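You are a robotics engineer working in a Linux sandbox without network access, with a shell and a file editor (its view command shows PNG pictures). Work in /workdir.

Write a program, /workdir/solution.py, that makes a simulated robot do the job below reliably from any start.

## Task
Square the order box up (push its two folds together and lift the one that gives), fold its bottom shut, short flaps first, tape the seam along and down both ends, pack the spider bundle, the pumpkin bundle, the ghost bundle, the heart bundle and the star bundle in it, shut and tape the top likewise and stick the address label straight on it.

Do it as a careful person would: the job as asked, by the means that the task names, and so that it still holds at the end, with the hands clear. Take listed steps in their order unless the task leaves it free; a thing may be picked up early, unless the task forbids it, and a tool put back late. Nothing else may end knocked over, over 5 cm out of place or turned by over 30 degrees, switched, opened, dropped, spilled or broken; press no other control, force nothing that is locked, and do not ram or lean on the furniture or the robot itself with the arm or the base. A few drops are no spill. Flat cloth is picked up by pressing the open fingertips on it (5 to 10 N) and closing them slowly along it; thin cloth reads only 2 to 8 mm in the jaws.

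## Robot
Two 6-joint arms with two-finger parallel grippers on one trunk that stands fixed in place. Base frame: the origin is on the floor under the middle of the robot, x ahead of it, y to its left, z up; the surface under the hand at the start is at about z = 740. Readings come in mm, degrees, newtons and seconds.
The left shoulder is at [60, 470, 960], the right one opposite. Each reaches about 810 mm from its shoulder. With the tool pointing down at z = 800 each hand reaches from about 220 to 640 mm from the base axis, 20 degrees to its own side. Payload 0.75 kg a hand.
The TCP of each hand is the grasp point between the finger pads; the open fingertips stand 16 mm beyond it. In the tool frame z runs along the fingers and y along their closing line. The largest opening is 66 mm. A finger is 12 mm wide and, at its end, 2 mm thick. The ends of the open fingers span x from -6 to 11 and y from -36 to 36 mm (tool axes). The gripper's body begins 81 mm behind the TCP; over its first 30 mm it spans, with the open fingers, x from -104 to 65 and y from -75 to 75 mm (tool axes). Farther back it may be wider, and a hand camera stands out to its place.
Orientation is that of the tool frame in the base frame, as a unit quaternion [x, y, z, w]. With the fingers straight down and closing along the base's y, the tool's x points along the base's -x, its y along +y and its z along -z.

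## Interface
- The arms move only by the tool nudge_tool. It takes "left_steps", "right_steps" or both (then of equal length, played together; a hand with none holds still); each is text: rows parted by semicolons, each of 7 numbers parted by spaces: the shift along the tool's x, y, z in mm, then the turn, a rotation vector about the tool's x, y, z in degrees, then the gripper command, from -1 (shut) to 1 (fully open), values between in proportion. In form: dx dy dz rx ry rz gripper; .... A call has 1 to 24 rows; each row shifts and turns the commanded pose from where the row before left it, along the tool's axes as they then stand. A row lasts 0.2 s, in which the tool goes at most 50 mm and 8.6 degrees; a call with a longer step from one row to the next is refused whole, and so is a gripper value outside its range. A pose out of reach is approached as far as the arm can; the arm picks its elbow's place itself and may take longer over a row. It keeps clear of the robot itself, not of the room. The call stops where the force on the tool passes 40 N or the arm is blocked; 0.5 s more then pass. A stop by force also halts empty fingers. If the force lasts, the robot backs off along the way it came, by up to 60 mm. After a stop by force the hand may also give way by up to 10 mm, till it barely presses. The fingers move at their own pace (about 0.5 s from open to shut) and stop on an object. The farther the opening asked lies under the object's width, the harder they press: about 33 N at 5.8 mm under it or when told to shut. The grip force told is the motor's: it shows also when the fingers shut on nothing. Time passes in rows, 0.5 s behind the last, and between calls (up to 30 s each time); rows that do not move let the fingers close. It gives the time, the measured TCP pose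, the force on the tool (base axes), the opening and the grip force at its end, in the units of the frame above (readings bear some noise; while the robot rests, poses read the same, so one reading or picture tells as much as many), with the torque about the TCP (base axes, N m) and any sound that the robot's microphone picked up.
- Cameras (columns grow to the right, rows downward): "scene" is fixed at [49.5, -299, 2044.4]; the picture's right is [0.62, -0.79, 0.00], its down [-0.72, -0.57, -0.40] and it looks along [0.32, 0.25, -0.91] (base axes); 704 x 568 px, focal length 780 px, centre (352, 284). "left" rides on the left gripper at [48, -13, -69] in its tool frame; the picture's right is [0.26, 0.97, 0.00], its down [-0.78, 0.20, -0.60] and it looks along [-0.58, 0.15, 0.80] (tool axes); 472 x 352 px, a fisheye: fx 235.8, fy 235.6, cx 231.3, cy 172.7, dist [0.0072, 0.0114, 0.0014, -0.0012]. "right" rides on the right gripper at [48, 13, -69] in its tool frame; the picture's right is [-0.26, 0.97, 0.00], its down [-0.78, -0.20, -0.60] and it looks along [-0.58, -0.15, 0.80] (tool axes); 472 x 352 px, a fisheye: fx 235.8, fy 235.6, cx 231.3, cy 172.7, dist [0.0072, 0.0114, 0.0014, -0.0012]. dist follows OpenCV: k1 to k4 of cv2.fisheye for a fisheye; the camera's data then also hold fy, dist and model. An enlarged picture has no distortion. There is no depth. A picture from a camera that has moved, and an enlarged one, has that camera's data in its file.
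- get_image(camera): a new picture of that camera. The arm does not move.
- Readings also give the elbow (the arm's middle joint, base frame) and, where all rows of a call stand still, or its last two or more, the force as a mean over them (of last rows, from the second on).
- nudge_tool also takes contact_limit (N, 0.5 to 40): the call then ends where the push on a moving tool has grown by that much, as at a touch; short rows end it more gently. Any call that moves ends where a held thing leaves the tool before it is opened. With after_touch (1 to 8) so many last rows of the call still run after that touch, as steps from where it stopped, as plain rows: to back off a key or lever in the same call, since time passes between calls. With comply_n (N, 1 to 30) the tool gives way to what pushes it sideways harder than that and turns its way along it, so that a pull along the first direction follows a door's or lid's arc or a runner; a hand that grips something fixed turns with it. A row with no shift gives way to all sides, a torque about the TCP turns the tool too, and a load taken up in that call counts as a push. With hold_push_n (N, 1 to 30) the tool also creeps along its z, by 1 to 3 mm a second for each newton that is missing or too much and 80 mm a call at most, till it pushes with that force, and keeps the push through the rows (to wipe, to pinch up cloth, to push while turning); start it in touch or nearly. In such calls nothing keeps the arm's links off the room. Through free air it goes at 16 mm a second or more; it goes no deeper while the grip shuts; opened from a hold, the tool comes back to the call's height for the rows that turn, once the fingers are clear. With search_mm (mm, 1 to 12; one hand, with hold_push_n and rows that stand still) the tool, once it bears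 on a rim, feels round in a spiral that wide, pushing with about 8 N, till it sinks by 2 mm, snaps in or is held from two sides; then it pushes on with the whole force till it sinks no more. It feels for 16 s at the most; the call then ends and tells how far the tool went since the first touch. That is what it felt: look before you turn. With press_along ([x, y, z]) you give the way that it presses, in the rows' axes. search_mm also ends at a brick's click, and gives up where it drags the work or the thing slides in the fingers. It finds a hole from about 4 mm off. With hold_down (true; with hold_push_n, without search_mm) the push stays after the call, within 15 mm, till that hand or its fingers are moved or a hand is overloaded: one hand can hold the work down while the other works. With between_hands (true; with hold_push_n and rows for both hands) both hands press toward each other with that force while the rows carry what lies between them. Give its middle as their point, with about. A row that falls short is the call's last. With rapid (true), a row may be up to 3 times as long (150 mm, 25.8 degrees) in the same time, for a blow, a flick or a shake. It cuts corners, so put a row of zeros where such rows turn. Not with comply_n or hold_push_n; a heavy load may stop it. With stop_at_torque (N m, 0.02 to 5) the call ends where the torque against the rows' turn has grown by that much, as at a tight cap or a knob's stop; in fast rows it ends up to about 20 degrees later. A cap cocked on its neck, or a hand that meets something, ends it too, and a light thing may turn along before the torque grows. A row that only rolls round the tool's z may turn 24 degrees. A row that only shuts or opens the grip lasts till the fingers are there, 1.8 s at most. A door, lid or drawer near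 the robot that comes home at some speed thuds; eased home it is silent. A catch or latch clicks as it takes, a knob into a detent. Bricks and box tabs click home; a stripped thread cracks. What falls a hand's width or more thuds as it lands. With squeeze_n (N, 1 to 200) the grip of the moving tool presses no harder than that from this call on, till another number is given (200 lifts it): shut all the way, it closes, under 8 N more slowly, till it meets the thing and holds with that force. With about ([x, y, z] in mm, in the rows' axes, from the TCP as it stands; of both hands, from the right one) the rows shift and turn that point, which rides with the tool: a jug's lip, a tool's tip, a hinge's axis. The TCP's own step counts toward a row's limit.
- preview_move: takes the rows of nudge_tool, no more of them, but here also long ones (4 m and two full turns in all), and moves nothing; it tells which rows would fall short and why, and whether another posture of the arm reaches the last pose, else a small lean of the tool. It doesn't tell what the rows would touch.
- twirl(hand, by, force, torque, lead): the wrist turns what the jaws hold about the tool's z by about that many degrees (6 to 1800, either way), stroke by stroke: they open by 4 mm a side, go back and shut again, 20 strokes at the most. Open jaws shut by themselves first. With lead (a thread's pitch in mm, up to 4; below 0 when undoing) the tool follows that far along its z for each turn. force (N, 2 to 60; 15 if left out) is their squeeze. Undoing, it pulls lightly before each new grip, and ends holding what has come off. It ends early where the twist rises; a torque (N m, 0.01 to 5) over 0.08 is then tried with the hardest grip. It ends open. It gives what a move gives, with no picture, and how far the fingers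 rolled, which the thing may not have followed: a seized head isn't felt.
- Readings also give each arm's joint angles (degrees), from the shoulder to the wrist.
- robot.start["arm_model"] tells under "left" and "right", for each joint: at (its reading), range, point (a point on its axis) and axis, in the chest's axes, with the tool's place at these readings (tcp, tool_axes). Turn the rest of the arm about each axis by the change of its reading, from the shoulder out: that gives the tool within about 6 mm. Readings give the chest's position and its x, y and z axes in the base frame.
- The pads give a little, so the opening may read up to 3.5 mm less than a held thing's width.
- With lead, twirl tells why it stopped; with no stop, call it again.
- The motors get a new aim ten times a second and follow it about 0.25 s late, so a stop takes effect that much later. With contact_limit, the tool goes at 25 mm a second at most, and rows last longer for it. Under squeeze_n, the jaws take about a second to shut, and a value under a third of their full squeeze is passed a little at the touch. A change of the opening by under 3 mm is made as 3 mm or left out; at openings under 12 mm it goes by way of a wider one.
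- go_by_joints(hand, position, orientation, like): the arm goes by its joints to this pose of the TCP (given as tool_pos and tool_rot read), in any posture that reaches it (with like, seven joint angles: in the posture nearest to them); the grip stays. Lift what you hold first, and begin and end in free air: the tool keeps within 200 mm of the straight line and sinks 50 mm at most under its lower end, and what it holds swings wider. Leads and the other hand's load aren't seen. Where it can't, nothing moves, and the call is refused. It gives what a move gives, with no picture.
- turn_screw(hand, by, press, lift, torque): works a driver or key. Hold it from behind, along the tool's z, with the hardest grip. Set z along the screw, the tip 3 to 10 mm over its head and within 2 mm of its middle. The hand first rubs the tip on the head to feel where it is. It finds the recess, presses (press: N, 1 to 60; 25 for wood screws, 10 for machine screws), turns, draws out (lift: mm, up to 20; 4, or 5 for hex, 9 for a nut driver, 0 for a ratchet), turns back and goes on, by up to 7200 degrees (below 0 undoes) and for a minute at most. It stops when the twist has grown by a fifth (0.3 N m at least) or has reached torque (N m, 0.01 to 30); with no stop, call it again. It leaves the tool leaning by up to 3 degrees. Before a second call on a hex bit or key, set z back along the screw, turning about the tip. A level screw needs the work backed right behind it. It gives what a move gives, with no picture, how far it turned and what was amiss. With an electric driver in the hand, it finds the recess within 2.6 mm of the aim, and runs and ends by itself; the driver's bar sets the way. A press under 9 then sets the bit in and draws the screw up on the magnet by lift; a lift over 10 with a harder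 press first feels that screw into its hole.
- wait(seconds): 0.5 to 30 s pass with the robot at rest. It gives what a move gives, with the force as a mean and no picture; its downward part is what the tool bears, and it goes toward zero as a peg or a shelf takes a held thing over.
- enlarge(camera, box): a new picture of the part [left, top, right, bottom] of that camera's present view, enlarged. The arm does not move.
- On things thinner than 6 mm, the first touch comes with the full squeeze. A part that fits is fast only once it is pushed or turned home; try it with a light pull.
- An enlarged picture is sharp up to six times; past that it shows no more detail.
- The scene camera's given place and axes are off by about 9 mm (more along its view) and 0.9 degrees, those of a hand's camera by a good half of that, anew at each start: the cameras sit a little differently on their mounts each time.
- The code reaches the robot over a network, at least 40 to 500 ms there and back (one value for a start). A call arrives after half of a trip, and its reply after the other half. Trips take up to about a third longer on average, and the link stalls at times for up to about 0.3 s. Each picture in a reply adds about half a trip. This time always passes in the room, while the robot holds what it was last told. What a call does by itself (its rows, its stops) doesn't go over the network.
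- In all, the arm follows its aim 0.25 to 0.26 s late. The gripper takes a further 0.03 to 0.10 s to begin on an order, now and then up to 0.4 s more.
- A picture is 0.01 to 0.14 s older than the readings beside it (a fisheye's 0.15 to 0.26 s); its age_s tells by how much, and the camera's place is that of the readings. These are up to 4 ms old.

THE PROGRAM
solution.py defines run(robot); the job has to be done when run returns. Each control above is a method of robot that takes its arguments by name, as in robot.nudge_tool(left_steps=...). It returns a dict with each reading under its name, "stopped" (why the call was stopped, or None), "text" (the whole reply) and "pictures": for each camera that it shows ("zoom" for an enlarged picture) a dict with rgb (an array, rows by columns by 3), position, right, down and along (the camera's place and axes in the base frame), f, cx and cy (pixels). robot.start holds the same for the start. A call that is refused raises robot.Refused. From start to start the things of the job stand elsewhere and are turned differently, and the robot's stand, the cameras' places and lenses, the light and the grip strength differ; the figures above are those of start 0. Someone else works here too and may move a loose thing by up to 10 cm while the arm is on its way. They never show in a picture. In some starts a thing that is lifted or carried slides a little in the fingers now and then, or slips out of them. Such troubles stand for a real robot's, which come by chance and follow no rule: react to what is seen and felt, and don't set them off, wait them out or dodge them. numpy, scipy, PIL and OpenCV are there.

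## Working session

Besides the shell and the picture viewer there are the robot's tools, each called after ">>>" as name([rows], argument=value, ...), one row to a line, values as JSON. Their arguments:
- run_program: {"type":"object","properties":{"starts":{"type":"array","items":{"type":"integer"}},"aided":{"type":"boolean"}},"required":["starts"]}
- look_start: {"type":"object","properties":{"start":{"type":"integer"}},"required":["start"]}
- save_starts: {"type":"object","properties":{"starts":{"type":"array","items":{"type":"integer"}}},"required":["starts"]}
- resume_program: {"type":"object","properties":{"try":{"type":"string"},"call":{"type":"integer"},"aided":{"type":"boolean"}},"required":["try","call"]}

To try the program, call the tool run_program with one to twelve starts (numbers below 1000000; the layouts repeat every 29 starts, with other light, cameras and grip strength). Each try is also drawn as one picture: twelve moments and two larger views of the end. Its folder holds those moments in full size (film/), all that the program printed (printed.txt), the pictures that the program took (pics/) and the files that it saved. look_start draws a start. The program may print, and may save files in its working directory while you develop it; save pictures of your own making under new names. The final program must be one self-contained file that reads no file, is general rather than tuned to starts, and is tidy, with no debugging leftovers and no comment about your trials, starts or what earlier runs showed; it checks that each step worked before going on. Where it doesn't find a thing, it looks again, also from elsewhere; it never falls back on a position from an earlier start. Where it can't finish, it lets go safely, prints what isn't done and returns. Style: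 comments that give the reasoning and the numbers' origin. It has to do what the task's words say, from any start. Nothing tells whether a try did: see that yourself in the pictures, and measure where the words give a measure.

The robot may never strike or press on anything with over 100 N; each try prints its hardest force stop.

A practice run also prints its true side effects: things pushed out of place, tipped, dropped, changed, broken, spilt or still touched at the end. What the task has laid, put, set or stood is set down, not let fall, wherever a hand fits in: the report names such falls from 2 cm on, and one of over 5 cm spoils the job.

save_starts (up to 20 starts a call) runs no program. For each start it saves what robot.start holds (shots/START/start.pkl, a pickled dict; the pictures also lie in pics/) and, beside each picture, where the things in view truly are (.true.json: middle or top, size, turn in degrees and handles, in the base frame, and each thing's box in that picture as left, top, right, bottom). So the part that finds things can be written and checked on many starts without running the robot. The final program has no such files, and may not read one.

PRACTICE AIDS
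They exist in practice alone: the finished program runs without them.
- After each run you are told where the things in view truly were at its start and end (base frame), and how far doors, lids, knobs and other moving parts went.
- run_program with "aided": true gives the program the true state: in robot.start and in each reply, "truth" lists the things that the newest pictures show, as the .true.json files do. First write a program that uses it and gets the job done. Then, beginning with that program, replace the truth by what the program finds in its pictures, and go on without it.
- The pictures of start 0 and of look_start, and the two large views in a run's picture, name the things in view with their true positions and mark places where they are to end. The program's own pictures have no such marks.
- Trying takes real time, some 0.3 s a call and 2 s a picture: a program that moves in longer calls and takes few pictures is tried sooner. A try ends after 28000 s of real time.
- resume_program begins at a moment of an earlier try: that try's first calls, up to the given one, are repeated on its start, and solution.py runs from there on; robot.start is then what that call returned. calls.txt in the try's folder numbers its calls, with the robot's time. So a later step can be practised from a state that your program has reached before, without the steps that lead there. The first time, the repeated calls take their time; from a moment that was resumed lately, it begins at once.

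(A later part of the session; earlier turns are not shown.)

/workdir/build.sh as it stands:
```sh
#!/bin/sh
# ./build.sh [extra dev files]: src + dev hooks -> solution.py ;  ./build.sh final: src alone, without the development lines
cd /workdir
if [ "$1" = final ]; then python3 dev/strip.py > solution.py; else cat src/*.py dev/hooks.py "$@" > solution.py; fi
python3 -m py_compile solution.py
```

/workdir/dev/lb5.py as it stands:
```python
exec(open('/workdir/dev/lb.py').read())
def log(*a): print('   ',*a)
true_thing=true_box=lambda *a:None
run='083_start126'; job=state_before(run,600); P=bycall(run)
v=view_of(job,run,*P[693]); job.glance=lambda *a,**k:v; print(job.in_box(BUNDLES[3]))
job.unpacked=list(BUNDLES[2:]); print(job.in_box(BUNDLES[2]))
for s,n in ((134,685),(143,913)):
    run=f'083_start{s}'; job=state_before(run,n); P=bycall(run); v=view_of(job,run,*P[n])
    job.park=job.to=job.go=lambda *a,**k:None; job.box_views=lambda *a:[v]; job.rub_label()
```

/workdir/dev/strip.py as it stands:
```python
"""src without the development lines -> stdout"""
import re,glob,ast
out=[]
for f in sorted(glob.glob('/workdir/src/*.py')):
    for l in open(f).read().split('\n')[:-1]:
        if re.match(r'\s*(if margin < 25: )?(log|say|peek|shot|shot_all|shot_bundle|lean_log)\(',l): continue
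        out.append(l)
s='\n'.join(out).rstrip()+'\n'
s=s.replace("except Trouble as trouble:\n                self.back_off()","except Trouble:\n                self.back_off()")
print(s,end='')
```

>>> run_program(starts=[133,34], aided=true)

```text
start 133: the program ran to its end; ended at 92 s after 37 calls; force stops 0; side effects: none; picture: runs/086_start133/film.png
truly, at the start (base frame, mm): order box middle [444.0, -106.0, 742.0], turned -88.0 degrees; spider bundle middle [357.0, 115.0, 769.0], turned 171.0 degrees; order box inside top [404.0, -108.0, 818.0], turned -88.0 degrees; pumpkin bundle middle [418.0, 198.0, 769.0], turned 171.0 degrees; ghost bundle middle [325.0, 214.0, 769.0], turned 171.0 degrees; heart bundle middle [433.0, 292.0, 769.0], turned 171.0 degrees; star bundle middle [340.0, 307.0, 769.0], turned 171.0 degrees; address label middle [628.0, -270.0, 815.0], turned -93.0 degrees; order picking board middle [372.0, 209.0, 747.0], turned 171.0 degrees; dust cap middle [535.0, 360.0, 760.0], turned -90.0 degrees; order box left bottom flap middle [362.0, -74.0, 748.0], turned to 0.0 degrees (shut 90.0, open 0.0); order box front bottom flap middle [360.0, -109.0, 742.0], turned to 0.0 degrees (shut 90.0, open 0.0); order box left wall middle [442.0, -71.0, 748.0], turned to 2.0 degrees (shut 90.0, open 0.0); spacer ring middle [535.0, 430.0, 764.0], turned -90.0 degrees; focus lens middle [600.0, 360.0, 763.0], turned -90.0 degrees; order box back bottom flap middle [366.0, -259.0, 751.0], turned to 0.0 degrees (shut 90.0, open 0.0)
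truly, at the end (base frame, mm): order box middle [444.0, -106.0, 742.0], turned -88.0 degrees; spider bundle middle [357.0, 115.0, 769.0], turned 171.0 degrees; order box inside top [404.0, -108.0, 818.0], turned -88.0 degrees; pumpkin bundle middle [418.0, 198.0, 769.0], turned 171.0 degrees; ghost bundle middle [325.0, 214.0, 769.0], turned 171.0 degrees; heart bundle middle [433.0, 292.0, 769.0], turned 171.0 degrees; star bundle middle [340.0, 307.0, 769.0], turned 171.0 degrees; address label middle [628.0, -270.0, 815.0], turned -93.0 degrees; folded orange t-shirt middle [480.0, -735.0, 771.0], turned -89.0 degrees; folded orange t-shirt middle [490.0, -731.0, 750.0], turned -91.0 degrees; red tape gun middle [449.0, -465.0, 769.0], turned 2.0 degrees
truly, parts that move: order box left bottom flap turns from 90 (shut) to 0 (open) degrees: 0 at the start, 0 to 0 on the way, 0 at the end; order box front bottom flap turns from 90 (shut) to 0 (open) degrees: 0 at the start, 0 to 0 on the way, 0 at the end; order box left wall turns from 90 (shut) to 0 (open) degrees: 2 at the start, 2 to 2 on the way, 2 at the end; order box back bottom flap turns from 90 (shut) to 0 (open) degrees: 0 at the start, 0 to 0 on the way, 0 at the end; order box back wall turns from 90 (shut) to 0 (open) degrees: 178 at the start, 178 to 178 on the way, 178 at the end; order box left top flap turns from 90 (shut) to 0 (open) degrees: 0 at the start, 0 to 0 on the way, 0 at the end; order box front top flap turns from 90 (shut) to 0 (open) degrees: 0 at the start, 0 to 0 on the way, 0 at the end; order box back top flap turns from 90 (shut) to 0 (open) degrees: 0 at the start, 0 to 0 on the way, 0 at the end
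board [369. 213.  -9.] None [('ghost', array([327., 218., 172.]), 784.0), ('star', array([342., 313., 172.]), 784.0)] [array([  89.,  767., 1005.]), array([ 268., -660., 1003.])]
1@33

start 34: the program ran to its end; ended at 99 s after 36 calls; force stops 0; side effects: none; picture: runs/086_start34/film.png
truly, at the start (base frame, mm): order box middle [394.0, -56.0, 742.0], turned -117.0 degrees; spider bundle middle [489.0, 201.0, 769.0], turned -92.0 degrees; order box inside top [359.0, -38.0, 818.0], turned -117.0 degrees; pumpkin bundle middle [399.0, 251.0, 769.0], turned -92.0 degrees; ghost bundle middle [395.0, 157.0, 769.0], turned -92.0 degrees; heart bundle middle [304.0, 254.0, 769.0], turned -92.0 degrees; star bundle middle [301.0, 160.0, 769.0], turned -92.0 degrees; address label middle [570.0, -317.0, 815.0], turned -56.0 degrees; order box left wall middle [410.0, -25.0, 748.0], turned to 2.0 degrees (shut 90.0, open 0.0); order box front bottom flap middle [319.0, -18.0, 742.0], turned to 0.0 degrees (shut 90.0, open 0.0); order box left bottom flap middle [339.0, 12.0, 748.0], turned to 0.0 degrees (shut 90.0, open 0.0); order box back wall middle [326.0, -190.0, 751.0], turned to 178.0 degrees (shut 90.0, open 0.0); order box back bottom flap middle [251.0, -151.0, 751.0], turned to 0.0 degrees (shut 90.0, open 0.0); order box front top flap middle [469.0, -94.0, 742.0], turned to 0.0 degrees (shut 90.0, open 0.0); order box left top flap middle [481.0, -61.0, 748.0], turned to 0.0 degrees (shut 90.0, open 0.0); order box back top flap middle [401.0, -228.0, 751.0], turned to 0.0 degrees (shut 90.0, open 0.0)
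truly, at the end (base frame, mm): order box middle [394.0, -56.0, 742.0], turned -117.0 degrees; spider bundle middle [489.0, 201.0, 769.0], turned -92.0 degrees; order box inside top [359.0, -38.0, 818.0], turned -117.0 degrees; pumpkin bundle middle [399.0, 251.0, 769.0], turned -92.0 degrees; ghost bundle middle [395.0, 157.0, 769.0], turned -92.0 degrees; heart bundle middle [304.0, 254.0, 769.0], turned -92.0 degrees; star bundle middle [301.0, 160.0, 769.0], turned -92.0 degrees; address label middle [570.0, -317.0, 815.0], turned -56.0 degrees; folded orange t-shirt middle [430.0, -735.0, 771.0], turned -89.0 degrees; folded orange t-shirt middle [440.0, -730.0, 750.0], turned -91.0 degrees; air coupler middle [485.0, 710.0, 770.0], turned -90.0 degrees; red dot pointer middle [485.0, 780.0, 772.0], turned -90.0 degrees; red tape gun middle [420.0, -494.0, 769.0], turned 7.0 degrees; lock ring middle [553.0, 710.0, 758.0], turned -90.0 degrees; mounting parts board middle [550.0, 745.0, 757.0], turned -90.0 degrees; large washer middle [553.0, 780.0, 762.0], turned -90.0 degrees
truly, parts that move: order box left wall turns from 90 (shut) to 0 (open) degrees: 2 at the start, 2 to 2 on the way, 2 at the end; order box front bottom flap turns from 90 (shut) to 0 (open) degrees: 0 at the start, 0 to 0 on the way, 0 at the end; order box left bottom flap turns from 90 (shut) to 0 (open) degrees: 0 at the start, 0 to 0 on the way, 0 at the end; order box back wall turns from 90 (shut) to 0 (open) degrees: 178 at the start, 178 to 178 on the way, 178 at the end; order box back bottom flap turns from 90 (shut) to 0 (open) degrees: 0 at the start, 0 to 0 on the way, 0 at the end; order box front top flap turns from 90 (shut) to 0 (open) degrees: 0 at the start, 0 to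 0 on the way, 0 at the end; order box left top flap turns from 90 (shut) to 0 (open) degrees: 0 at the start, 0 to 0 on the way, 0 at the end; order box back top flap turns from 90 (shut) to 0 (open) degrees: 0 at the start, 0 to 0 on the way, 0 at the end
board [396. 201. -90.] None [('ghost', array([392., 159., 270.]), 784.0), ('star', array([297., 161., 268.]), 784.0)] [array([ 270.,  662., 1001.]), array([ 268., -662.,  999.])]
1@32
```

```bash
cd /workdir; sed -i "s/\*P\[693\]/*P[max(c for c in P if c<=693)]/" dev/lb5.py; python3 dev/lb5.py; ./build.sh final; tail -50 solution.py
```

```text
    find ghost (array([ 439.4, -126.9,   85. ]), 0.5594776272773743)
    find spider (array([ 429. , -190.6,  355. ]), 0.47429418563842773)
    find pumpkin (array([ 434.2, -256.9,   90. ]), 0.4382268786430359)
    find heart (array([275.6,  -4.7, 270. ]), 0.3406386375427246)
    in box [275.6  -4.7 270. ] 0.3406386375427246
False
    find ghost (array([ 439.4, -126.9,   85. ]), 0.5594776272773743)
    find spider (array([ 429. , -190.6,  355. ]), 0.47429418563842773)
    find pumpkin (array([ 434.2, -256.9,   90. ]), 0.4382268786430359)
    in box [ 439.4 -126.9   85. ] 0.5594776272773743
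True
    label [419.8 -36.6 127.5] 0.85
    seek label on the box [419.8 -36.6 127.5] 1.00
label [419.8 -36.6 127.5] [388.8 -60.  -52.5] None None
    label [428.4 -49.9 126.6] 0.84
    seek label on the box [428.4 -49.9 126.6] 1.00
label [428.4 -49.9 126.6] [395.  -75.6 -53.4] None None
        if askew is None and refine_label(self.view('scene', level(self.label) + LABEL_HEIGHT * Z), self.label, LABEL_HEIGHT) is not None:
            self.arm['right'].carry(None)
            raise Trouble('the label has stayed on its feeder')

        def held(u, up, gap=0):
            return pinching(label, u, up, gap, askew or 0)

        self.go(mm=6, deg=3, touching=True, right=[held(-14, 68), held(-24, 42), held(-32, 22), held(-36, 8)])
        self.go(left=on_label(label, 15, 0, 15))
        self.go(mm=5, touching=True, left=[on_label(label, 15, 0), on_label(label, 15, 0, 0, 6)])
        self.go(rest=3, touching=True, right=held(-36, 9, 12))
        self.arm['right'].carry(None)
        with contextlib.suppress(Trouble):
            self.go(mm=6, touching=True, right=[held(-60, 9, 12), held(-75, 25, 12)])
            self.go(mm=8, touching=True, left=on_label(label, 15, 0, 20))

    def rub_label(self):
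        """Rub it on from the middle outward, and see that it lies straight."""
        label = label_site(self.top)
        self.park('right')
        self.to(left=on_label(label, 0, 0, 20))
        for e, u in itertools.product((0, -20, 20), (-44, 44)):
            self.go(mm=10, touching=True,
                    left=[on_label(label, 0, e, 6), on_label(label, 0, e, 0, 5), on_label(label, u, e, 0, 5), on_label(label, u, e, 8)])
        self.go(left=on_label(label, 60, 0, 70))
        self.park('left')

        def find(views):
            """The rubbing may have pushed the box along."""
            fit_box(self.rig, self.box, views[-1:], moved=(30, 8))
            site = label_site(self.top)
            seen = refine_label(views[-1], np.r_[site.c[:2], yaw_of(site.u)], site.c[2])
            return seen, seen is not None

        seen = self.seek('label on the box', find, True, 'right', label.c, self.box_views('scene'))
        if abs(wrap(seen[2] - self.place[2], 180)) > 6:
            raise Trouble('the label does not lie straight on the box')


def run(robot):
    job = Job(robot)
    steps = job.steps()
    for k, (_, step) in enumerate(steps):
        try:
            step()
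        except Exception as trouble:        # whatever it is, the hands must not be left holding or pushing
            print(f'Stopped, because {trouble}. Not done: {", ".join(name for name, _ in steps[k:])}.')
            job.give_up()
            return
    print('The box is packed, taped and labelled.')
```

```bash
cd /workdir; cp -r src src_087; cp solution.py solution_087.py; md5sum solution.py
```

```text
ad9f1bcab8b52e1084d05b268a8c8f3f  solution.py
```

>>> run_program(starts=[203,204,205,206,207,208,209,210,211,212,213,214])

```text
start 203: the program ran to its end; ended at 1486 s after 672 calls; force stops 0; side effects: none; picture: runs/087_start203/film.png
truly, at the start (base frame, mm): order box middle [457.0, -23.0, 742.0], turned -78.0 degrees; spider bundle middle [563.0, 216.0, 769.0], turned -96.0 degrees; order box inside top [418.0, -32.0, 818.0], turned -78.0 degrees; pumpkin bundle middle [477.0, 272.0, 769.0], turned -96.0 degrees; ghost bundle middle [466.0, 179.0, 769.0], turned -96.0 degrees; heart bundle middle [382.0, 283.0, 769.0], turned -96.0 degrees; star bundle middle [372.0, 189.0, 769.0], turned -96.0 degrees; address label middle [652.0, -268.0, 815.0], turned -90.0 degrees; order box front bottom flap middle [375.0, -41.0, 742.0], turned to 0.0 degrees (shut 90.0, open 0.0); order box back bottom flap middle [407.0, -188.0, 751.0], turned to 0.0 degrees (shut 90.0, open 0.0); order box left bottom flap middle [371.0, -6.0, 748.0], turned to 0.0 degrees (shut 90.0, open 0.0); order box back wall middle [489.0, -170.0, 751.0], turned to 178.0 degrees (shut 90.0, open 0.0); order box left wall middle [449.0, 11.0, 748.0], turned to 2.0 degrees (shut 90.0, open 0.0); order box front top flap middle [538.0, -5.0, 742.0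], turned to 0.0 degrees (shut 90.0, open 0.0); order box left top flap middle [527.0, 28.0, 748.0], turned to 0.0 degrees (shut 90.0, open 0.0); order box back top flap middle [570.0, -152.0, 751.0], turned to 0.0 degrees (shut 90.0, open 0.0)
truly, at the end (base frame, mm): order box middle [446.0, -43.0, 787.0], turned -52.0 degrees; order box inside top [385.0, -90.0, 748.0], turned -52.0 degrees; address label middle [413.0, -64.0, 835.0], turned 38.0 degrees; folded orange t-shirt middle [480.0, -685.0, 771.0], turned -89.0 degrees; folded orange t-shirt middle [490.0, -681.0, 750.0], turned -91.0 degrees; red tape gun middle [436.0, -405.0, 769.0], turned -7.0 degrees; spacer ring middle [535.0, 480.0, 764.0], turned -90.0 degrees
truly, parts that move: order box front bottom flap turns from 90 (shut) to 0 (open) degrees: 0 at the start, -1.6 to 90.6 on the way, 90 at the end; order box back bottom flap turns from 90 (shut) to 0 (open) degrees: 0 at the start, -5.4 to 90.5 on the way, 90 at the end; order box left bottom flap turns from 90 (shut) to 0 (open) degrees: 0 at the start, -38.5 to 140.6 on the way, 89.7 at the end; order box back wall turns from 90 (shut) to 0 (open) degrees: 178 at the start, 45 to 178 on the way, 90.8 at the end; order box left wall turns from 90 (shut) to 0 (open) degrees: 2 at the start, 2 to 135 on the way, 89.2 at the end; order box front top flap turns from 90 (shut) to 0 (open) degrees: 0 at the start, -0.5 to 90.3 on the way, 90.3 at the end; order box left top flap turns from 90 (shut) to 0 (open) degrees: 0 at the start, -23.2 to 131.7 on the way, 90 at the end; order box back top flap turns from 90 (shut) to 0 (open) degrees: 0 at the start, 0 to 90.3 on the way, 89.7 at the end
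The box is packed, taped and labelled.

start 204: the program ran to its end; ended at 1320 s after 652 calls; force stops 0; side effects: none; picture: runs/087_start204/film.png
truly, at the start (base frame, mm): spider bundle middle [467.0, 208.0, 769.0], turned 92.0 degrees; order box inside top [453.0, -16.0, 818.0], turned -96.0 degrees; pumpkin bundle middle [561.0, 164.0, 769.0], turned 92.0 degrees; ghost bundle middle [558.0, 258.0, 769.0], turned 92.0 degrees; heart bundle middle [656.0, 167.0, 769.0], turned 92.0 degrees; star bundle middle [652.0, 261.0, 769.0], turned 92.0 degrees; address label middle [665.0, -248.0, 815.0], turned -103.0 degrees; order box back bottom flap middle [393.0, -160.0, 751.0], turned to 0.0 degrees (shut 90.0, open 0.0); order box front bottom flap middle [409.0, -11.0, 742.0], turned to 0.0 degrees (shut 90.0, open 0.0); order box left bottom flap middle [416.0, 23.0, 748.0], turned to 0.0 degrees (shut 90.0, open 0.0); order picking board middle [562.0, 211.0, 747.0], turned 92.0 degrees; order box back wall middle [476.0, -169.0, 751.0], turned to 178.0 degrees (shut 90.0, open 0.0); order box left wall middle [496.0, 15.0, 748.0], turned to 2.0 degrees (shut 90.0, open 0.0); dust cap middle [585.0, 410.0, 760.0], turned -90.0 degrees; order box left top flap middle [575.0, 7.0, 748.0], turned to 0.0 degrees (shut 90.0, open 0.0); order box back top flap middle [560.0, -178.0, 751.0], turned to 0.0 degrees (shut 90.0, open 0.0)
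truly, at the end (base frame, mm): order box middle [475.0, -23.0, 787.0], turned -61.0 degrees; address label middle [443.0, -42.0, 835.0], turned 30.0 degrees; folded orange t-shirt middle [530.0, -685.0, 771.0], turned -89.0 degrees; folded orange t-shirt middle [540.0, -681.0, 750.0], turned -91.0 degrees; air coupler middle [585.0, 760.0, 770.0], turned -90.0 degrees; red tape gun middle [510.0, -431.0, 769.0], turned -7.0 degrees; red dot pointer middle [585.0, 830.0, 772.0], turned -90.0 degrees; spacer ring middle [585.0, 480.0, 764.0], turned -90.0 degrees
truly, parts that move: order box back bottom flap turns from 90 (shut) to 0 (open) degrees: 0 at the start, -5.8 to 90.7 on the way, 90 at the end; order box front bottom flap turns from 90 (shut) to 0 (open) degrees: 0 at the start, 0 to 90.8 on the way, 90 at the end; order box left bottom flap turns from 90 (shut) to 0 (open) degrees: 0 at the start, -40.3 to 140.4 on the way, 89.7 at the end; order box back wall turns from 90 (shut) to 0 (open) degrees: 178 at the start, 45 to 178 on the way, 90.6 at the end; order box left wall turns from 90 (shut) to 0 (open) degrees: 2 at the start, 2 to 135 on the way, 89.4 at the end; order box left top flap turns from 90 (shut) to 0 (open) degrees: 0 at the start, -24.5 to 131.6 on the way, 90 at the end; order box back top flap turns from 90 (shut) to 0 (open) degrees: 0 at the start, 0 to 90.3 on the way, 89.7 at the end; order box front top flap turns from 90 (shut) to 0 (open) degrees: 0 at the start, -0.5 to 90.3 on the way, 90.3 at the end
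The box is packed, taped and labelled.

start 205: the program ran to its end; ended at 1430 s after 681 calls; force stops 0; side effects: none; picture: runs/087_start205/film.png
truly, at the start (base frame, mm): order box middle [449.0, -92.0, 742.0], turned -102.0 degrees; spider bundle middle [345.0, 327.0, 769.0], turned 8.0 degrees; order box inside top [410.0, -84.0, 818.0], turned -102.0 degrees; pumpkin bundle middle [311.0, 230.0, 769.0], turned 8.0 degrees; ghost bundle middle [404.0, 242.0, 769.0], turned 8.0 degrees; heart bundle middle [323.0, 136.0, 769.0], turned 8.0 degrees; star bundle middle [417.0, 148.0, 769.0], turned 8.0 degrees; address label middle [649.0, -311.0, 815.0], turned -86.0 degrees; order box left bottom flap middle [377.0, -42.0, 748.0], turned to 0.0 degrees (shut 90.0, open 0.0); order box front bottom flap middle [367.0, -75.0, 742.0], turned to 0.0 degrees (shut 90.0, open 0.0); order picking board middle [358.0, 233.0, 747.0], turned 8.0 degrees; order box back bottom flap middle [336.0, -222.0, 751.0], turned to 0.0 degrees (shut 90.0, open 0.0); order box left wall middle [456.0, -58.0, 748.0], turned to 2.0 degrees (shut 90.0, open 0.0); order box back wall middle [418.0, -239.0, 751.0], turned to 178.0 degrees (shut 90.0, open 0.0); dust cap middle [535.0, 360.0, 760.0], turned -90.0 degrees; order box left top flap middle [534.0, -74.0, 748.0], turned to 0.0 degrees (shut 90.0, open 0.0)
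truly, at the end (base frame, mm): order box middle [457.0, -47.0, 787.0], turned -56.0 degrees; address label middle [429.0, -70.0, 835.0], turned 35.0 degrees; folded orange t-shirt middle [480.0, -734.0, 771.0], turned -89.0 degrees; folded orange t-shirt middle [490.0, -730.0, 750.0], turned -91.0 degrees; red tape gun middle [460.0, -470.0, 769.0], turned 12.0 degrees; spacer ring middle [535.0, 430.0, 764.0], turned -90.0 degrees; mounting parts board middle [600.0, 745.0, 757.0], turned -90.0 degrees
truly, parts that move: order box left bottom flap turns from 90 (shut) to 0 (open) degrees: 0 at the start, -40.9 to 139.1 on the way, 89.7 at the end; order box front bottom flap turns from 90 (shut) to 0 (open) degrees: 0 at the start, 0 to 90.4 on the way, 90 at the end; order box back bottom flap turns from 90 (shut) to 0 (open) degrees: 0 at the start, -5.9 to 90.4 on the way, 90 at the end; order box left wall turns from 90 (shut) to 0 (open) degrees: 2 at the start, 2 to 135 on the way, 89.2 at the end; order box back wall turns from 90 (shut) to 0 (open) degrees: 178 at the start, 45 to 178 on the way, 90.8 at the end; order box left top flap turns from 90 (shut) to 0 (open) degrees: 0 at the start, -25.2 to 131.6 on the way, 90 at the end; order box front top flap turns from 90 (shut) to 0 (open) degrees: 0 at the start, -0.2 to 90.4 on the way, 90.3 at the end; order box back top flap turns from 90 (shut) to 0 (open) degrees: 0 at the start, 0 to 90.4 on the way, 89.8 at the end
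The box is packed, taped and labelled.

start 206: the program ran to its end; ended at 1413 s after 681 calls; force stops 0; side effects: none; picture: runs/087_start206/film.png
truly, at the start (base frame, mm): order box middle [448.0, -119.0, 742.0], turned -107.0 degrees; spider bundle middle [550.0, 180.0, 769.0], turned -95.0 degrees; order box inside top [410.0, -107.0, 818.0], turned -107.0 degrees; pumpkin bundle middle [462.0, 234.0, 769.0], turned -95.0 degrees; ghost bundle middle [454.0, 140.0, 769.0], turned -95.0 degrees; heart bundle middle [367.0, 241.0, 769.0], turned -95.0 degrees; star bundle middle [359.0, 148.0, 769.0], turned -95.0 degrees; address label middle [624.0, -300.0, 815.0], turned -93.0 degrees; order picking board middle [455.0, 187.0, 747.0], turned -95.0 degrees; order box left bottom flap middle [382.0, -62.0, 748.0], turned to 0.0 degrees (shut 90.0, open 0.0); order box front bottom flap middle [368.0, -94.0, 742.0], turned to 0.0 degrees (shut 90.0, open 0.0); order box back bottom flap middle [323.0, -237.0, 751.0], turned to 0.0 degrees (shut 90.0, open 0.0); order box left wall middle [458.0, -86.0, 748.0], turned to 2.0 degrees (shut 90.0, open 0.0); order box back wall middle [403.0, -262.0, 751.0], turned to 178.0 degrees (shut 90.0, open 0.0); order box left top flap middle [535.0, -110.0, 748.0], turned to 0.0 degrees (shut 90.0, open 0.0); order box front top flap middle [528.0, -144.0, 742.0], turned to 0.0 degrees (shut 90.0, open 0.0)
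truly, at the end (base frame, mm): order box middle [459.0, -26.0, 787.0], turned -53.0 degrees; order box inside top [398.0, -73.0, 748.0], turned -53.0 degrees; address label middle [428.0, -53.0, 835.0], turned 37.0 degrees; folded orange t-shirt middle [480.0, -735.0, 771.0], turned -89.0 degrees; folded orange t-shirt middle [490.0, -731.0, 750.0], turned -91.0 degrees; red tape gun middle [480.0, -467.0, 769.0], turned 13.0 degrees; lock ring middle [603.0, 710.0, 758.0], turned -90.0 degrees; spacer ring middle [535.0, 430.0, 764.0], turned -90.0 degrees; mounting parts board middle [600.0, 745.0, 757.0], turned -90.0 degrees
truly, parts that move: order box left bottom flap turns from 90 (shut) to 0 (open) degrees: 0 at the start, -38.3 to 140.2 on the way, 89.7 at the end; order box front bottom flap turns from 90 (shut) to 0 (open) degrees: 0 at the start, -1.5 to 90.4 on the way, 90 at the end; order box back bottom flap turns from 90 (shut) to 0 (open) degrees: 0 at the start, -6.7 to 90.4 on the way, 90 at the end; order box left wall turns from 90 (shut) to 0 (open) degrees: 2 at the start, 2 to 135 on the way, 89.3 at the end; order box back wall turns from 90 (shut) to 0 (open) degrees: 178 at the start, 45 to 178 on the way, 90.7 at the end; order box left top flap turns from 90 (shut) to 0 (open) degrees: 0 at the start, -24.8 to 131.6 on the way, 90 at the end; order box front top flap turns from 90 (shut) to 0 (open) degrees: 0 at the start, -0.2 to 90.3 on the way, 90.3 at the end; order box back top flap turns from 90 (shut) to 0 (open) degrees: 0 at the start, -0.5 to 90.3 on the way, 89.7 at the end
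Trying again, because the spider bundle has slipped out.
The box is packed, taped and labelled.

start 207: the program ran to its end; ended at 1537 s after 649 calls; force stops 0; side effects: none; picture: runs/087_start207/film.png
truly, at the start (base frame, mm): order box middle [472.0, -90.0, 742.0], turned -110.0 degrees; spider bundle middle [540.0, 195.0, 769.0], turned -90.0 degrees; order box inside top [435.0, -77.0, 818.0], turned -110.0 degrees; pumpkin bundle middle [448.0, 242.0, 769.0], turned -90.0 degrees; ghost bundle middle [448.0, 148.0, 769.0], turned -90.0 degrees; heart bundle middle [353.0, 242.0, 769.0], turned -90.0 degrees; star bundle middle [353.0, 148.0, 769.0], turned -90.0 degrees; address label middle [648.0, -310.0, 815.0], turned -60.0 degrees; order box back bottom flap middle [342.0, -203.0, 751.0], turned to 0.0 degrees (shut 90.0, open 0.0); order picking board middle [445.0, 195.0, 747.0], turned -90.0 degrees; order box front bottom flap middle [393.0, -62.0, 742.0], turned to 0.0 degrees (shut 90.0, open 0.0); order box left bottom flap middle [408.0, -30.0, 748.0], turned to 0.0 degrees (shut 90.0, open 0.0); order box back wall middle [421.0, -231.0, 751.0], turned to 178.0 degrees (shut 90.0, open 0.0); order box left wall middle [484.0, -57.0, 748.0], turned to 2.0 degrees (shut 90.0, open 0.0); order box back top flap middle [500.0, -260.0, 751.0], turned to 0.0 degrees (shut 90.0, open 0.0); dust cap middle [535.0, 360.0, 760.0], turned -90.0 degrees
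truly, at the end (base frame, mm): order box middle [455.0, -39.0, 787.0], turned -52.0 degrees; order box inside top [394.0, -87.0, 748.0], turned -52.0 degrees; address label middle [425.0, -62.0, 836.0], turned 38.0 degrees; folded orange t-shirt middle [480.0, -734.0, 771.0], turned -89.0 degrees; folded orange t-shirt middle [490.0, -730.0, 750.0], turned -91.0 degrees; red tape gun middle [445.0, -487.0, 769.0], turned 2.0 degrees; lock ring middle [603.0, 710.0, 758.0], turned -90.0 degrees; mounting parts board middle [600.0, 745.0, 757.0], turned -90.0 degrees; spacer ring middle [535.0, 430.0, 764.0], turned -90.0 degrees
truly, parts that move: order box back bottom flap turns from 90 (shut) to 0 (open) degrees: 0 at the start, -5.5 to 90.5 on the way, 90 at the end; order box front bottom flap turns from 90 (shut) to 0 (open) degrees: 0 at the start, -0.9 to 90.5 on the way, 90 at the end; order box left bottom flap turns from 90 (shut) to 0 (open) degrees: 0 at the start, -37.7 to 140.4 on the way, 89.7 at the end; order box back wall turns from 90 (shut) to 0 (open) degrees: 178 at the start, 45 to 178 on the way, 90.7 at the end; order box left wall turns from 90 (shut) to 0 (open) degrees: 2 at the start, 2 to 135 on the way, 89.3 at the end; order box back top flap turns from 90 (shut) to 0 (open) degrees: 0 at the start, 0 to 90.3 on the way, 89.6 at the end; order box front top flap turns from 90 (shut) to 0 (open) degrees: 0 at the start, -0.9 to 90.3 on the way, 90.3 at the end; order box left top flap turns from 90 (shut) to 0 (open) degrees: 0 at the start, -23.6 to 131.7 on the way, 90 at the end
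The box is packed, taped and labelled.

start 208: the program ran to its end; ended at 2572 s after 1121 calls; force stops 0; side effects: none; picture: runs/087_start208/film.png
truly, at the start (base frame, mm): order box middle [394.0, -56.0, 742.0], turned -117.0 degrees; spider bundle middle [489.0, 201.0, 769.0], turned -92.0 degrees; order box inside top [359.0, -38.0, 818.0], turned -117.0 degrees; pumpkin bundle middle [399.0, 251.0, 769.0], turned -92.0 degrees; ghost bundle middle [396.0, 157.0, 769.0], turned -92.0 degrees; heart bundle middle [304.0, 254.0, 769.0], turned -92.0 degrees; star bundle middle [301.0, 160.0, 769.0], turned -92.0 degrees; address label middle [570.0, -317.0, 815.0], turned -56.0 degrees; order box back bottom flap middle [251.0, -152.0, 751.0], turned to 0.0 degrees (shut 90.0, open 0.0); order box front bottom flap middle [319.0, -18.0, 742.0], turned to 0.0 degrees (shut 90.0, open 0.0); order box left bottom flap middle [339.0, 11.0, 748.0], turned to 0.0 degrees (shut 90.0, open 0.0); order box back wall middle [326.0, -190.0, 751.0], turned to 178.0 degrees (shut 90.0, open 0.0); order box left wall middle [410.0, -25.0, 748.0], turned to 2.0 degrees (shut 90.0, open 0.0); order picking board middle [394.0, 204.0, 747.0], turned -92.0 degrees; order box back top flap middle [401.0, -228.0, 751.0], turned to 0.0 degrees (shut 90.0, open 0.0); order box front top flap middle [469.0, -94.0, 742.0], turned to 0.0 degrees (shut 90.0, open 0.0)
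truly, at the end (base frame, mm): order box middle [436.0, -9.0, 787.0], turned -50.0 degrees; address label middle [407.0, -35.0, 835.0], turned 40.0 degrees; folded orange t-shirt middle [430.0, -735.0, 771.0], turned -89.0 degrees; folded orange t-shirt middle [440.0, -731.0, 750.0], turned -91.0 degrees; air coupler middle [485.0, 710.0, 770.0], turned -90.0 degrees; red dot pointer middle [485.0, 780.0, 772.0], turned -90.0 degrees; red tape gun middle [464.0, -495.0, 769.0], turned 5.0 degrees; lock ring middle [553.0, 710.0, 758.0], turned -90.0 degrees; mounting parts board middle [550.0, 745.0, 757.0], turned -90.0 degrees; large washer middle [553.0, 780.0, 762.0], turned -90.0 degrees; spacer ring middle [485.0, 430.0, 764.0], turned -90.0 degrees; seal ring middle [550.0, 430.0, 763.0], turned -90.0 degrees; carriage plate middle [618.0, 745.0, 766.0], turned -90.0 degrees; dust cap middle [485.0, 360.0, 760.0], turned -90.0 degrees
truly, parts that move: order box back bottom flap turns from 90 (shut) to 0 (open) degrees: 0 at the start, -6.6 to 90.4 on the way, 90 at the end; order box front bottom flap turns from 90 (shut) to 0 (open) degrees: 0 at the start, -1.5 to 90.4 on the way, 90 at the end; order box left bottom flap turns from 90 (shut) to 0 (open) degrees: 0 at the start, -39.7 to 140.7 on the way, 89.7 at the end; order box back wall turns from 90 (shut) to 0 (open) degrees: 178 at the start, 45 to 178 on the way, 91.1 at the end; order box left wall turns from 90 (shut) to 0 (open) degrees: 2 at the start, 2 to 135 on the way, 88.9 at the end; order box back top flap turns from 90 (shut) to 0 (open) degrees: 0 at the start, -2.6 to 90.3 on the way, 89.7 at the end; order box front top flap turns from 90 (shut) to 0 (open) degrees: 0 at the start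, -0.8 to 90.3 on the way, 90.3 at the end; order box left top flap turns from 90 (shut) to 0 (open) degrees: 0 at the start, -24.1 to 131.6 on the way, 90 at the end
The tape is missing at 5 of 41 spots.
The tape is missing at 5 of 41 spots.
The tape is missing at 4 of 41 spots.
The tape is missing at 4 of 41 spots.
The tape is missing at 4 of 41 spots.
The box is packed, taped and labelled.

start 209: the program ran to its end; ended at 2204 s after 903 calls; force stops 0; side effects: none; picture: runs/087_start209/film.png
truly, at the start (base frame, mm): spider bundle middle [549.0, 191.0, 769.0], turned -89.0 degrees; order box inside top [400.0, -48.0, 818.0], turned -107.0 degrees; pumpkin bundle middle [457.0, 237.0, 769.0], turned -89.0 degrees; ghost bundle middle [458.0, 143.0, 769.0], turned -89.0 degrees; heart bundle middle [362.0, 236.0, 769.0], turned -89.0 degrees; star bundle middle [363.0, 142.0, 769.0], turned -89.0 degrees; address label middle [608.0, -302.0, 815.0], turned -87.0 degrees; order box back bottom flap middle [313.0, -178.0, 751.0], turned to 0.0 degrees (shut 90.0, open 0.0); order box front bottom flap middle [358.0, -35.0, 742.0], turned to 0.0 degrees (shut 90.0, open 0.0); order box left bottom flap middle [372.0, -2.0, 748.0], turned to 0.0 degrees (shut 90.0, open 0.0); order box back wall middle [393.0, -203.0, 751.0], turned to 178.0 degrees (shut 90.0, open 0.0); order box left wall middle [448.0, -26.0, 748.0], turned to 2.0 degrees (shut 90.0, open 0.0); order box back top flap middle [473.0, -227.0, 751.0], turned to 0.0 degrees (shut 90.0, open 0.0); order box front top flap middle [518.0, -84.0, 742.0], turned to 0.0 degrees (shut 90.0, open 0.0); order box left top flap middle [525.0, -50.0, 748.0], turned to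 0.0 degrees (shut 90.0, open 0.0); order picking board middle [455.0, 190.0, 747.0], turned -89.0 degrees
truly, at the end (base frame, mm): order box middle [457.0, -47.0, 787.0], turned -55.0 degrees; order box inside top [394.0, -91.0, 748.0], turned -55.0 degrees; address label middle [426.0, -67.0, 836.0], turned 35.0 degrees; folded orange t-shirt middle [480.0, -734.0, 771.0], turned -89.0 degrees; folded orange t-shirt middle [490.0, -730.0, 750.0], turned -91.0 degrees; red tape gun middle [489.0, -494.0, 769.0], turned 15.0 degrees; lock ring middle [603.0, 710.0, 758.0], turned -90.0 degrees; spacer ring middle [535.0, 430.0, 764.0], turned -90.0 degrees; mounting parts board middle [600.0, 745.0, 757.0], turned -90.0 degrees
truly, parts that move: order box back bottom flap turns from 90 (shut) to 0 (open) degrees: 0 at the start, -5.4 to 90.4 on the way, 90 at the end; order box front bottom flap turns from 90 (shut) to 0 (open) degrees: 0 at the start, 0 to 90.4 on the way, 90 at the end; order box left bottom flap turns from 90 (shut) to 0 (open) degrees: 0 at the start, -37.5 to 139.4 on the way, 89.7 at the end; order box back wall turns from 90 (shut) to 0 (open) degrees: 178 at the start, 45 to 178 on the way, 90.6 at the end; order box left wall turns from 90 (shut) to 0 (open) degrees: 2 at the start, 2 to 135 on the way, 89.4 at the end; order box back top flap turns from 90 (shut) to 0 (open) degrees: 0 at the start, -1.2 to 90.3 on the way, 89.7 at the end; order box front top flap turns from 90 (shut) to 0 (open) degrees: 0 at the start, 0 to 90.3 on the way, 90.3 at the end; order box left top flap turns from 90 (shut) to 0 (open) degrees: 0 at the start, -23.2 to 131.6 on the way, 90 at the end
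The tape is missing at 6 of 41 spots.
Trying again, because stopped in row 8 (right hand): the held thing left the tool; the commanded pose is now the measured one.
The tape is missing at 6 of 41 spots.
The box is packed, taped and labelled.

start 210: the program ran to its end; ended at 2005 s after 954 calls; force stops 2, the hardest at 40 N; side effects: none; picture: runs/087_start210/film.png
truly, at the start (base frame, mm): spider bundle middle [604.0, 50.0, 769.0], turned -98.0 degrees; order box inside top [433.0, -171.0, 818.0], turned -111.0 degrees; pumpkin bundle middle [519.0, 109.0, 769.0], turned -98.0 degrees; ghost bundle middle [506.0, 16.0, 769.0], turned -98.0 degrees; heart bundle middle [425.0, 122.0, 769.0], turned -98.0 degrees; star bundle middle [412.0, 29.0, 769.0], turned -98.0 degrees; address label middle [623.0, -391.0, 815.0], turned -89.0 degrees; order box front bottom flap middle [392.0, -154.0, 742.0], turned to 0.0 degrees (shut 90.0, open 0.0); order box left bottom flap middle [409.0, -123.0, 748.0], turned to 0.0 degrees (shut 90.0, open 0.0); order box back bottom flap middle [337.0, -294.0, 751.0], turned to 0.0 degrees (shut 90.0, open 0.0); order box left wall middle [483.0, -152.0, 748.0], turned to 2.0 degrees (shut 90.0, open 0.0); order box back wall middle [415.0, -325.0, 751.0], turned to 178.0 degrees (shut 90.0, open 0.0); order box left top flap middle [557.0, -182.0, 748.0], turned to 0.0 degrees (shut 90.0, open 0.0); order box front top flap middle [548.0, -216.0, 742.0], turned to 0.0 degrees (shut 90.0, open 0.0); order box back top flap middle [493.0, -355.0, 751.0], turned to 0.0 degrees (shut 90.0, open 0.0); order picking board middle [510.0, 63.0, 747.0], turned -98.0 degrees
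truly, at the end (base frame, mm): order box middle [390.0, -68.0, 787.0], turned -39.0 degrees; order box inside top [342.0, -128.0, 748.0], turned -39.0 degrees; address label middle [366.0, -102.0, 835.0], turned 51.0 degrees; red tape gun middle [494.0, -574.0, 769.0], turned 1.0 degrees; folded orange t-shirt middle [480.0, -835.0, 771.0], turned -89.0 degrees; folded orange t-shirt middle [490.0, -831.0, 750.0], turned -91.0 degrees
truly, parts that move: order box front bottom flap turns from 90 (shut) to 0 (open) degrees: 0 at the start, -0.1 to 90.5 on the way, 90 at the end; order box left bottom flap turns from 90 (shut) to 0 (open) degrees: 0 at the start, -39.5 to 141 on the way, 89.7 at the end; order box back bottom flap turns from 90 (shut) to 0 (open) degrees: 0 at the start, -6 to 90.5 on the way, 90 at the end; order box left wall turns from 90 (shut) to 0 (open) degrees: 2 at the start, 2 to 135 on the way, 89.3 at the end; order box back wall turns from 90 (shut) to 0 (open) degrees: 178 at the start, 45 to 178 on the way, 90.7 at the end; order box left top flap turns from 90 (shut) to 0 (open) degrees: 0 at the start, -25 to 131.6 on the way, 90 at the end; order box front top flap turns from 90 (shut) to 0 (open) degrees: 0 at the start, -0.3 to 90.3 on the way, 90.3 at the end; order box back top flap turns from 90 (shut) to 0 (open) degrees: 0 at the start, 0 to 90.3 on the way, 89.6 at the end
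Trying again, because the fold did not give.
Trying again, because the fold did not give.
Trying again, because stopped in row 1 (left hand): the force on the tool passed its limit at 40 N (the readings are from after the stop); the commanded pose is now the measured one.
Trying again, because stopped in row 1 (left hand): the force on the tool passed its limit at 40 N (the readings are from after the stop); the commanded pose is now the measured one.
Trying again, because the fold did not give.
The box is packed, taped and labelled.

start 211: the program ran to its end; ended at 1545 s after 701 calls; force stops 0; side effects: none; picture: runs/087_start211/film.png
truly, at the start (base frame, mm): spider bundle middle [534.0, 92.0, 769.0], turned -91.0 degrees; order box inside top [415.0, -198.0, 818.0], turned -120.0 degrees; pumpkin bundle middle [442.0, 140.0, 769.0], turned -91.0 degrees; ghost bundle middle [441.0, 46.0, 769.0], turned -91.0 degrees; heart bundle middle [347.0, 141.0, 769.0], turned -91.0 degrees; star bundle middle [346.0, 47.0, 769.0], turned -91.0 degrees; address label middle [639.0, -380.0, 815.0], turned -88.0 degrees; order picking board middle [439.0, 93.0, 747.0], turned -91.0 degrees; order box left bottom flap middle [398.0, -147.0, 748.0], turned to 0.0 degrees (shut 90.0, open 0.0); order box front bottom flap middle [377.0, -175.0, 742.0], turned to 0.0 degrees (shut 90.0, open 0.0); order box left wall middle [467.0, -188.0, 748.0], turned to 2.0 degrees (shut 90.0, open 0.0); order box back bottom flap middle [301.0, -304.0, 751.0], turned to 0.0 degrees (shut 90.0, open 0.0); order box back wall middle [373.0, -347.0, 751.0], turned to 178.0 degrees (shut 90.0, open 0.0); order box left top flap middle [536.0, -228.0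, 748.0], turned to 0.0 degrees (shut 90.0, open 0.0); dust cap middle [535.0, 260.0, 760.0], turned -90.0 degrees; order box front top flap middle [521.0, -260.0, 742.0], turned to 0.0 degrees (shut 90.0, open 0.0)
truly, at the end (base frame, mm): order box middle [356.0, -63.0, 787.0], turned -31.0 degrees; order box inside top [317.0, -129.0, 748.0], turned -31.0 degrees; address label middle [337.0, -98.0, 835.0], turned 60.0 degrees; red tape gun middle [464.0, -600.0, 769.0], turned 14.0 degrees; folded orange t-shirt middle [480.0, -835.0, 771.0], turned -89.0 degrees; folded orange t-shirt middle [490.0, -831.0, 750.0], turned -91.0 degrees
truly, parts that move: order box left bottom flap turns from 90 (shut) to 0 (open) degrees: 0 at the start, -38.9 to 141.8 on the way, 89.7 at the end; order box front bottom flap turns from 90 (shut) to 0 (open) degrees: 0 at the start, -1.5 to 90.6 on the way, 90 at the end; order box left wall turns from 90 (shut) to 0 (open) degrees: 2 at the start, 2 to 135 on the way, 89.4 at the end; order box back bottom flap turns from 90 (shut) to 0 (open) degrees: 0 at the start, -6 to 90.5 on the way, 90 at the end; order box back wall turns from 90 (shut) to 0 (open) degrees: 178 at the start, 45 to 178 on the way, 90.6 at the end; order box left top flap turns from 90 (shut) to 0 (open) degrees: 0 at the start, -24.4 to 131.6 on the way, 90 at the end; order box front top flap turns from 90 (shut) to 0 (open) degrees: 0 at the start, -0.6 to 90.3 on the way, 90.3 at the end; order box back top flap turns from 90 (shut) to 0 (open) degrees: 0 at the start, 0 to 90.3 on the way, 89.7 at the end
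The box is packed, taped and labelled.

start 212: the program ran to its end; ended at 421 s after 144 calls; force stops 0; side effects: none; picture: runs/087_start212/film.png
truly, at the start (base frame, mm): spider bundle middle [348.0, 57.0, 769.0], turned -179.0 degrees; order box inside top [535.0, -129.0, 818.0], turned -159.0 degrees; pumpkin bundle middle [394.0, 150.0, 769.0], turned -179.0 degrees; ghost bundle middle [300.0, 148.0, 769.0], turned -179.0 degrees; heart bundle middle [393.0, 245.0, 769.0], turned -179.0 degrees; star bundle middle [299.0, 243.0, 769.0], turned -179.0 degrees; address label middle [632.0, -390.0, 815.0], turned -90.0 degrees; order picking board middle [347.0, 152.0, 747.0], turned -179.0 degrees; folded orange t-shirt middle [480.0, -835.0, 771.0], turned -89.0 degrees; red tape gun middle [455.0, -560.0, 769.0], turned 0.0 degrees; folded orange t-shirt middle [490.0, -831.0, 750.0], turned -91.0 degrees; dust cap middle [535.0, 260.0, 760.0], turned -90.0 degrees; order box back bottom flap middle [379.0, -141.0, 751.0], turned to 0.0 degrees (shut 90.0, open 0.0); focus lens middle [600.0, 260.0, 763.0], turned -90.0 degrees; order box right bottom flap middle [348.0, -157.0, 744.0], turned to -0.0 degrees (shut 90.0, open 0.0); order box front bottom flap middle [520.0, -88.0, 742.0], turned to 0.0 degrees (shut 90.0, open 0.0)
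truly, at the end (base frame, mm): order box middle [549.0, -166.0, 742.0], turned -159.0 degrees; spider bundle middle [348.0, 57.0, 769.0], turned -179.0 degrees; order box inside top [535.0, -129.0, 818.0], turned -159.0 degrees; pumpkin bundle middle [394.0, 150.0, 769.0], turned -179.0 degrees; ghost bundle middle [300.0, 148.0, 769.0], turned -179.0 degrees; heart bundle middle [393.0, 245.0, 769.0], turned -179.0 degrees; star bundle middle [299.0, 243.0, 769.0], turned -179.0 degrees; address label middle [632.0, -390.0, 815.0], turned -90.0 degrees; red tape gun middle [455.0, -560.0, 769.0], turned 0.0 degrees; air coupler middle [535.0, 610.0, 770.0], turned -90.0 degrees; folded orange t-shirt middle [480.0, -835.0, 771.0], turned -89.0 degrees; folded orange t-shirt middle [490.0, -831.0, 750.0], turned -91.0 degrees; lock ring middle [603.0, 610.0, 758.0], turned -90.0 degrees; mounting parts board middle [600.0, 645.0, 757.0], turned -90.0 degrees
truly, parts that move: order box back bottom flap turns from 90 (shut) to 0 (open) degrees: 0 at the start, 0 to 0 on the way, 0 at the end; order box right bottom flap turns from 90 (shut) to 0 (open) degrees: -0 at the start, -0 to -0 on the way, -0 at the end; order box front bottom flap turns from 90 (shut) to 0 (open) degrees: 0 at the start, 0 to 0 on the way, 0 at the end; order box left bottom flap turns from 90 (shut) to 0 (open) degrees: 0 at the start, 0 to 0 on the way, 0 at the end; order box left wall turns from 90 (shut) to 0 (open) degrees: 2 at the start, 2 to 2 on the way, 2 at the end; order box back wall turns from 90 (shut) to 0 (open) degrees: 178 at the start, 178 to 178 on the way, 178 at the end; order box right wall turns from 90 (shut) to 0 (open) degrees: 2 at the start, 2 to 2 on the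 way, 2 at the end; order box back top flap turns from 90 (shut) to 0 (open) degrees: 0 at the start, 0 to 0 on the way, 0 at the end
Trying again, because the left hand cannot get to [ 665. -113.  840.].
Trying again, because the left hand cannot get to [ 665. -114.  840.].
Trying again, because the left hand cannot get to [ 665. -114.  840.].
Trying again, because the left hand cannot get to [ 665. -114.  840.].
Trying again, because the left hand cannot get to [ 665. -114.  840.].
Trying again, because the left hand cannot get to [ 665. -114.  840.].
Trying again, because the left hand cannot get to [ 665. -114.  840.].
Stopped, because the left hand cannot get to [ 665. -113.  840.]. Not done: square the box up, stand it bottom up, fold the bottom shut, tape the bottom, turn the box over, pack the spider bundle, pack the pumpkin bundle, pack the ghost bundle, pack the heart bundle, pack the star bundle, fold the top shut, tape the top, stick the label on.

start 213: the program ran to its end; ended at 1582 s after 764 calls; force stops 0; side effects: none; picture: runs/087_start213/film.png
truly, at the start (base frame, mm): order box middle [420.0, -87.0, 742.0], turned -101.0 degrees; spider bundle middle [317.0, 163.0, 769.0], turned 90.0 degrees; order box inside top [381.0, -80.0, 818.0], turned -101.0 degrees; pumpkin bundle middle [409.0, 116.0, 769.0], turned 90.0 degrees; ghost bundle middle [409.0, 210.0, 769.0], turned 90.0 degrees; heart bundle middle [504.0, 116.0, 769.0], turned 90.0 degrees; star bundle middle [504.0, 210.0, 769.0], turned 90.0 degrees; address label middle [601.0, -364.0, 815.0], turned -91.0 degrees; order picking board middle [412.0, 163.0, 747.0], turned 90.0 degrees; dust cap middle [535.0, 310.0, 760.0], turned -90.0 degrees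; order box back bottom flap middle [310.0, -219.0, 751.0], turned to 0.0 degrees (shut 90.0, open 0.0); order box front bottom flap middle [337.0, -71.0, 742.0], turned to 0.0 degrees (shut 90.0, open 0.0); order box back wall middle [392.0, -234.0, 751.0], turned to 178.0 degrees (shut 90.0, open 0.0); order box left bottom flap middle [348.0, -38.0, 748.0], turned to 0.0 degrees (shut 90.0, open 0.0); spacer ring middle [535.0, 380.0, 764.0], turned -90.0 degrees; order box left wall middle [426.0, -52.0, 748.0], turned to 2.0 degrees (shut 90.0, open 0.0)
truly, at the end (base frame, mm): order box middle [420.0, -36.0, 787.0], turned -45.0 degrees; order box inside top [365.0, -90.0, 748.0], turned -45.0 degrees; address label middle [396.0, -62.0, 835.0], turned 44.0 degrees; folded orange t-shirt middle [480.0, -785.0, 771.0], turned -89.0 degrees; red tape gun middle [474.0, -547.0, 769.0], turned 3.0 degrees; folded orange t-shirt middle [490.0, -781.0, 750.0], turned -91.0 degrees
truly, parts that move: order box back bottom flap turns from 90 (shut) to 0 (open) degrees: 0 at the start, -6.7 to 90.4 on the way, 90 at the end; order box front bottom flap turns from 90 (shut) to 0 (open) degrees: 0 at the start, -1.7 to 90.4 on the way, 90 at the end; order box back wall turns from 90 (shut) to 0 (open) degrees: 178 at the start, 45 to 178 on the way, 90.6 at the end; order box left bottom flap turns from 90 (shut) to 0 (open) degrees: 0 at the start, -40.3 to 140.7 on the way, 89.7 at the end; order box left wall turns from 90 (shut) to 0 (open) degrees: 2 at the start, 2 to 135 on the way, 89.4 at the end; order box back top flap turns from 90 (shut) to 0 (open) degrees: 0 at the start, 0 to 90.3 on the way, 89.7 at the end; order box front top flap turns from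 90 (shut) to 0 (open) degrees: 0 at the start, -0.5 to 90.3 on the way, 90.3 at the end; order box left top flap turns from 90 (shut) to 0 (open) degrees: 0 at the start, -24.9 to 131.7 on the way, 90 at the end
Trying again, because the box does not look as it should.
Trying again, because stopped in row 5 (right hand): the held thing left the tool; the commanded pose is now the measured one.
Trying again, because the fingers have missed the ghost bundle.
The box is packed, taped and labelled.

start 214: the program ran to its end; ended at 1779 s after 840 calls; force stops 0; side effects: none; picture: runs/087_start214/film.png
truly, at the start (base frame, mm): order box middle [417.0, 3.0, 742.0], turned -90.0 degrees; spider bundle middle [490.0, 295.0, 769.0], turned -90.0 degrees; order box inside top [377.0, 3.0, 818.0], turned -90.0 degrees; pumpkin bundle middle [398.0, 342.0, 769.0], turned -90.0 degrees; ghost bundle middle [398.0, 248.0, 769.0], turned -90.0 degrees; heart bundle middle [303.0, 342.0, 769.0], turned -90.0 degrees; star bundle middle [303.0, 248.0, 769.0], turned -90.0 degrees; address label middle [571.0, -184.0, 815.0], turned -96.0 degrees; order picking board middle [395.0, 295.0, 747.0], turned -90.0 degrees; order box front bottom flap middle [333.0, 4.0, 742.0], turned to 0.0 degrees (shut 90.0, open 0.0); order box left bottom flap middle [337.0, 39.0, 748.0], turned to 0.0 degrees (shut 90.0, open 0.0); dust cap middle [485.0, 460.0, 760.0], turned -90.0 degrees; order box back bottom flap middle [332.0, -146.0, 751.0], turned to 0.0 degrees (shut 90.0, open 0.0); order box left wall middle [417.0, 38.0, 748.0], turned to 2.0 degrees (shut 90.0, open 0.0); order box back wall middle [416.0, -147.0, 751.0], turned to 178.0 degrees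 (shut 90.0, open 0.0); spacer ring middle [485.0, 530.0, 764.0], turned -90.0 degrees
truly, at the end (base frame, mm): order box middle [416.0, -13.0, 787.0], turned -61.0 degrees; address label middle [381.0, -33.0, 835.0], turned 29.0 degrees; folded orange t-shirt middle [430.0, -635.0, 771.0], turned -89.0 degrees; folded orange t-shirt middle [440.0, -630.0, 750.0], turned -91.0 degrees; spacer ring middle [485.0, 530.0, 764.0], turned -90.0 degrees; dust cap middle [485.0, 460.0, 760.0], turned -90.0 degrees; seal ring middle [550.0, 530.0, 763.0], turned -90.0 degrees; lens parts board middle [550.0, 495.0, 751.0], turned -90.0 degrees; focus lens middle [550.0, 460.0, 763.0], turned -90.0 degrees; lens tube middle [615.0, 530.0, 775.0], turned -90.0 degrees
truly, parts that move: order box front bottom flap turns from 90 (shut) to 0 (open) degrees: 0 at the start, -1 to 90.4 on the way, 90 at the end; order box left bottom flap turns from 90 (shut) to 0 (open) degrees: 0 at the start, -39.3 to 141 on the way, 89.7 at the end; order box back bottom flap turns from 90 (shut) to 0 (open) degrees: 0 at the start, -5.5 to 90.4 on the way, 90 at the end; order box left wall turns from 90 (shut) to 0 (open) degrees: 2 at the start, 2 to 135 on the way, 89.2 at the end; order box back wall turns from 90 (shut) to 0 (open) degrees: 178 at the start, 45 to 178 on the way, 90.8 at the end; order box left top flap turns from 90 (shut) to 0 (open) degrees: 0 at the start, -23 to 131.6 on the way, 90 at the end; order box front top flap turns from 90 (shut) to 0 (open) degrees: 0 at the start, -0.7 to 90.3 on the way, 90.3 at the end; order box back top flap turns from 90 (shut) to 0 (open) degrees: 0 at the start, -1.4 to 90.3 on the way, 89.8 at the end
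Trying again, because stopped in row 11 (right hand): the held thing left the tool; the commanded pose is now the measured one.
The tape is missing at 2 of 41 spots.
Trying again, because stopped in row 13 (right hand): the held thing left the tool; the commanded pose is now the measured one.
Trying again, because stopped in row 8 (right hand): the held thing left the tool; the commanded pose is now the measured one.
The box is packed, taped and labelled.
```

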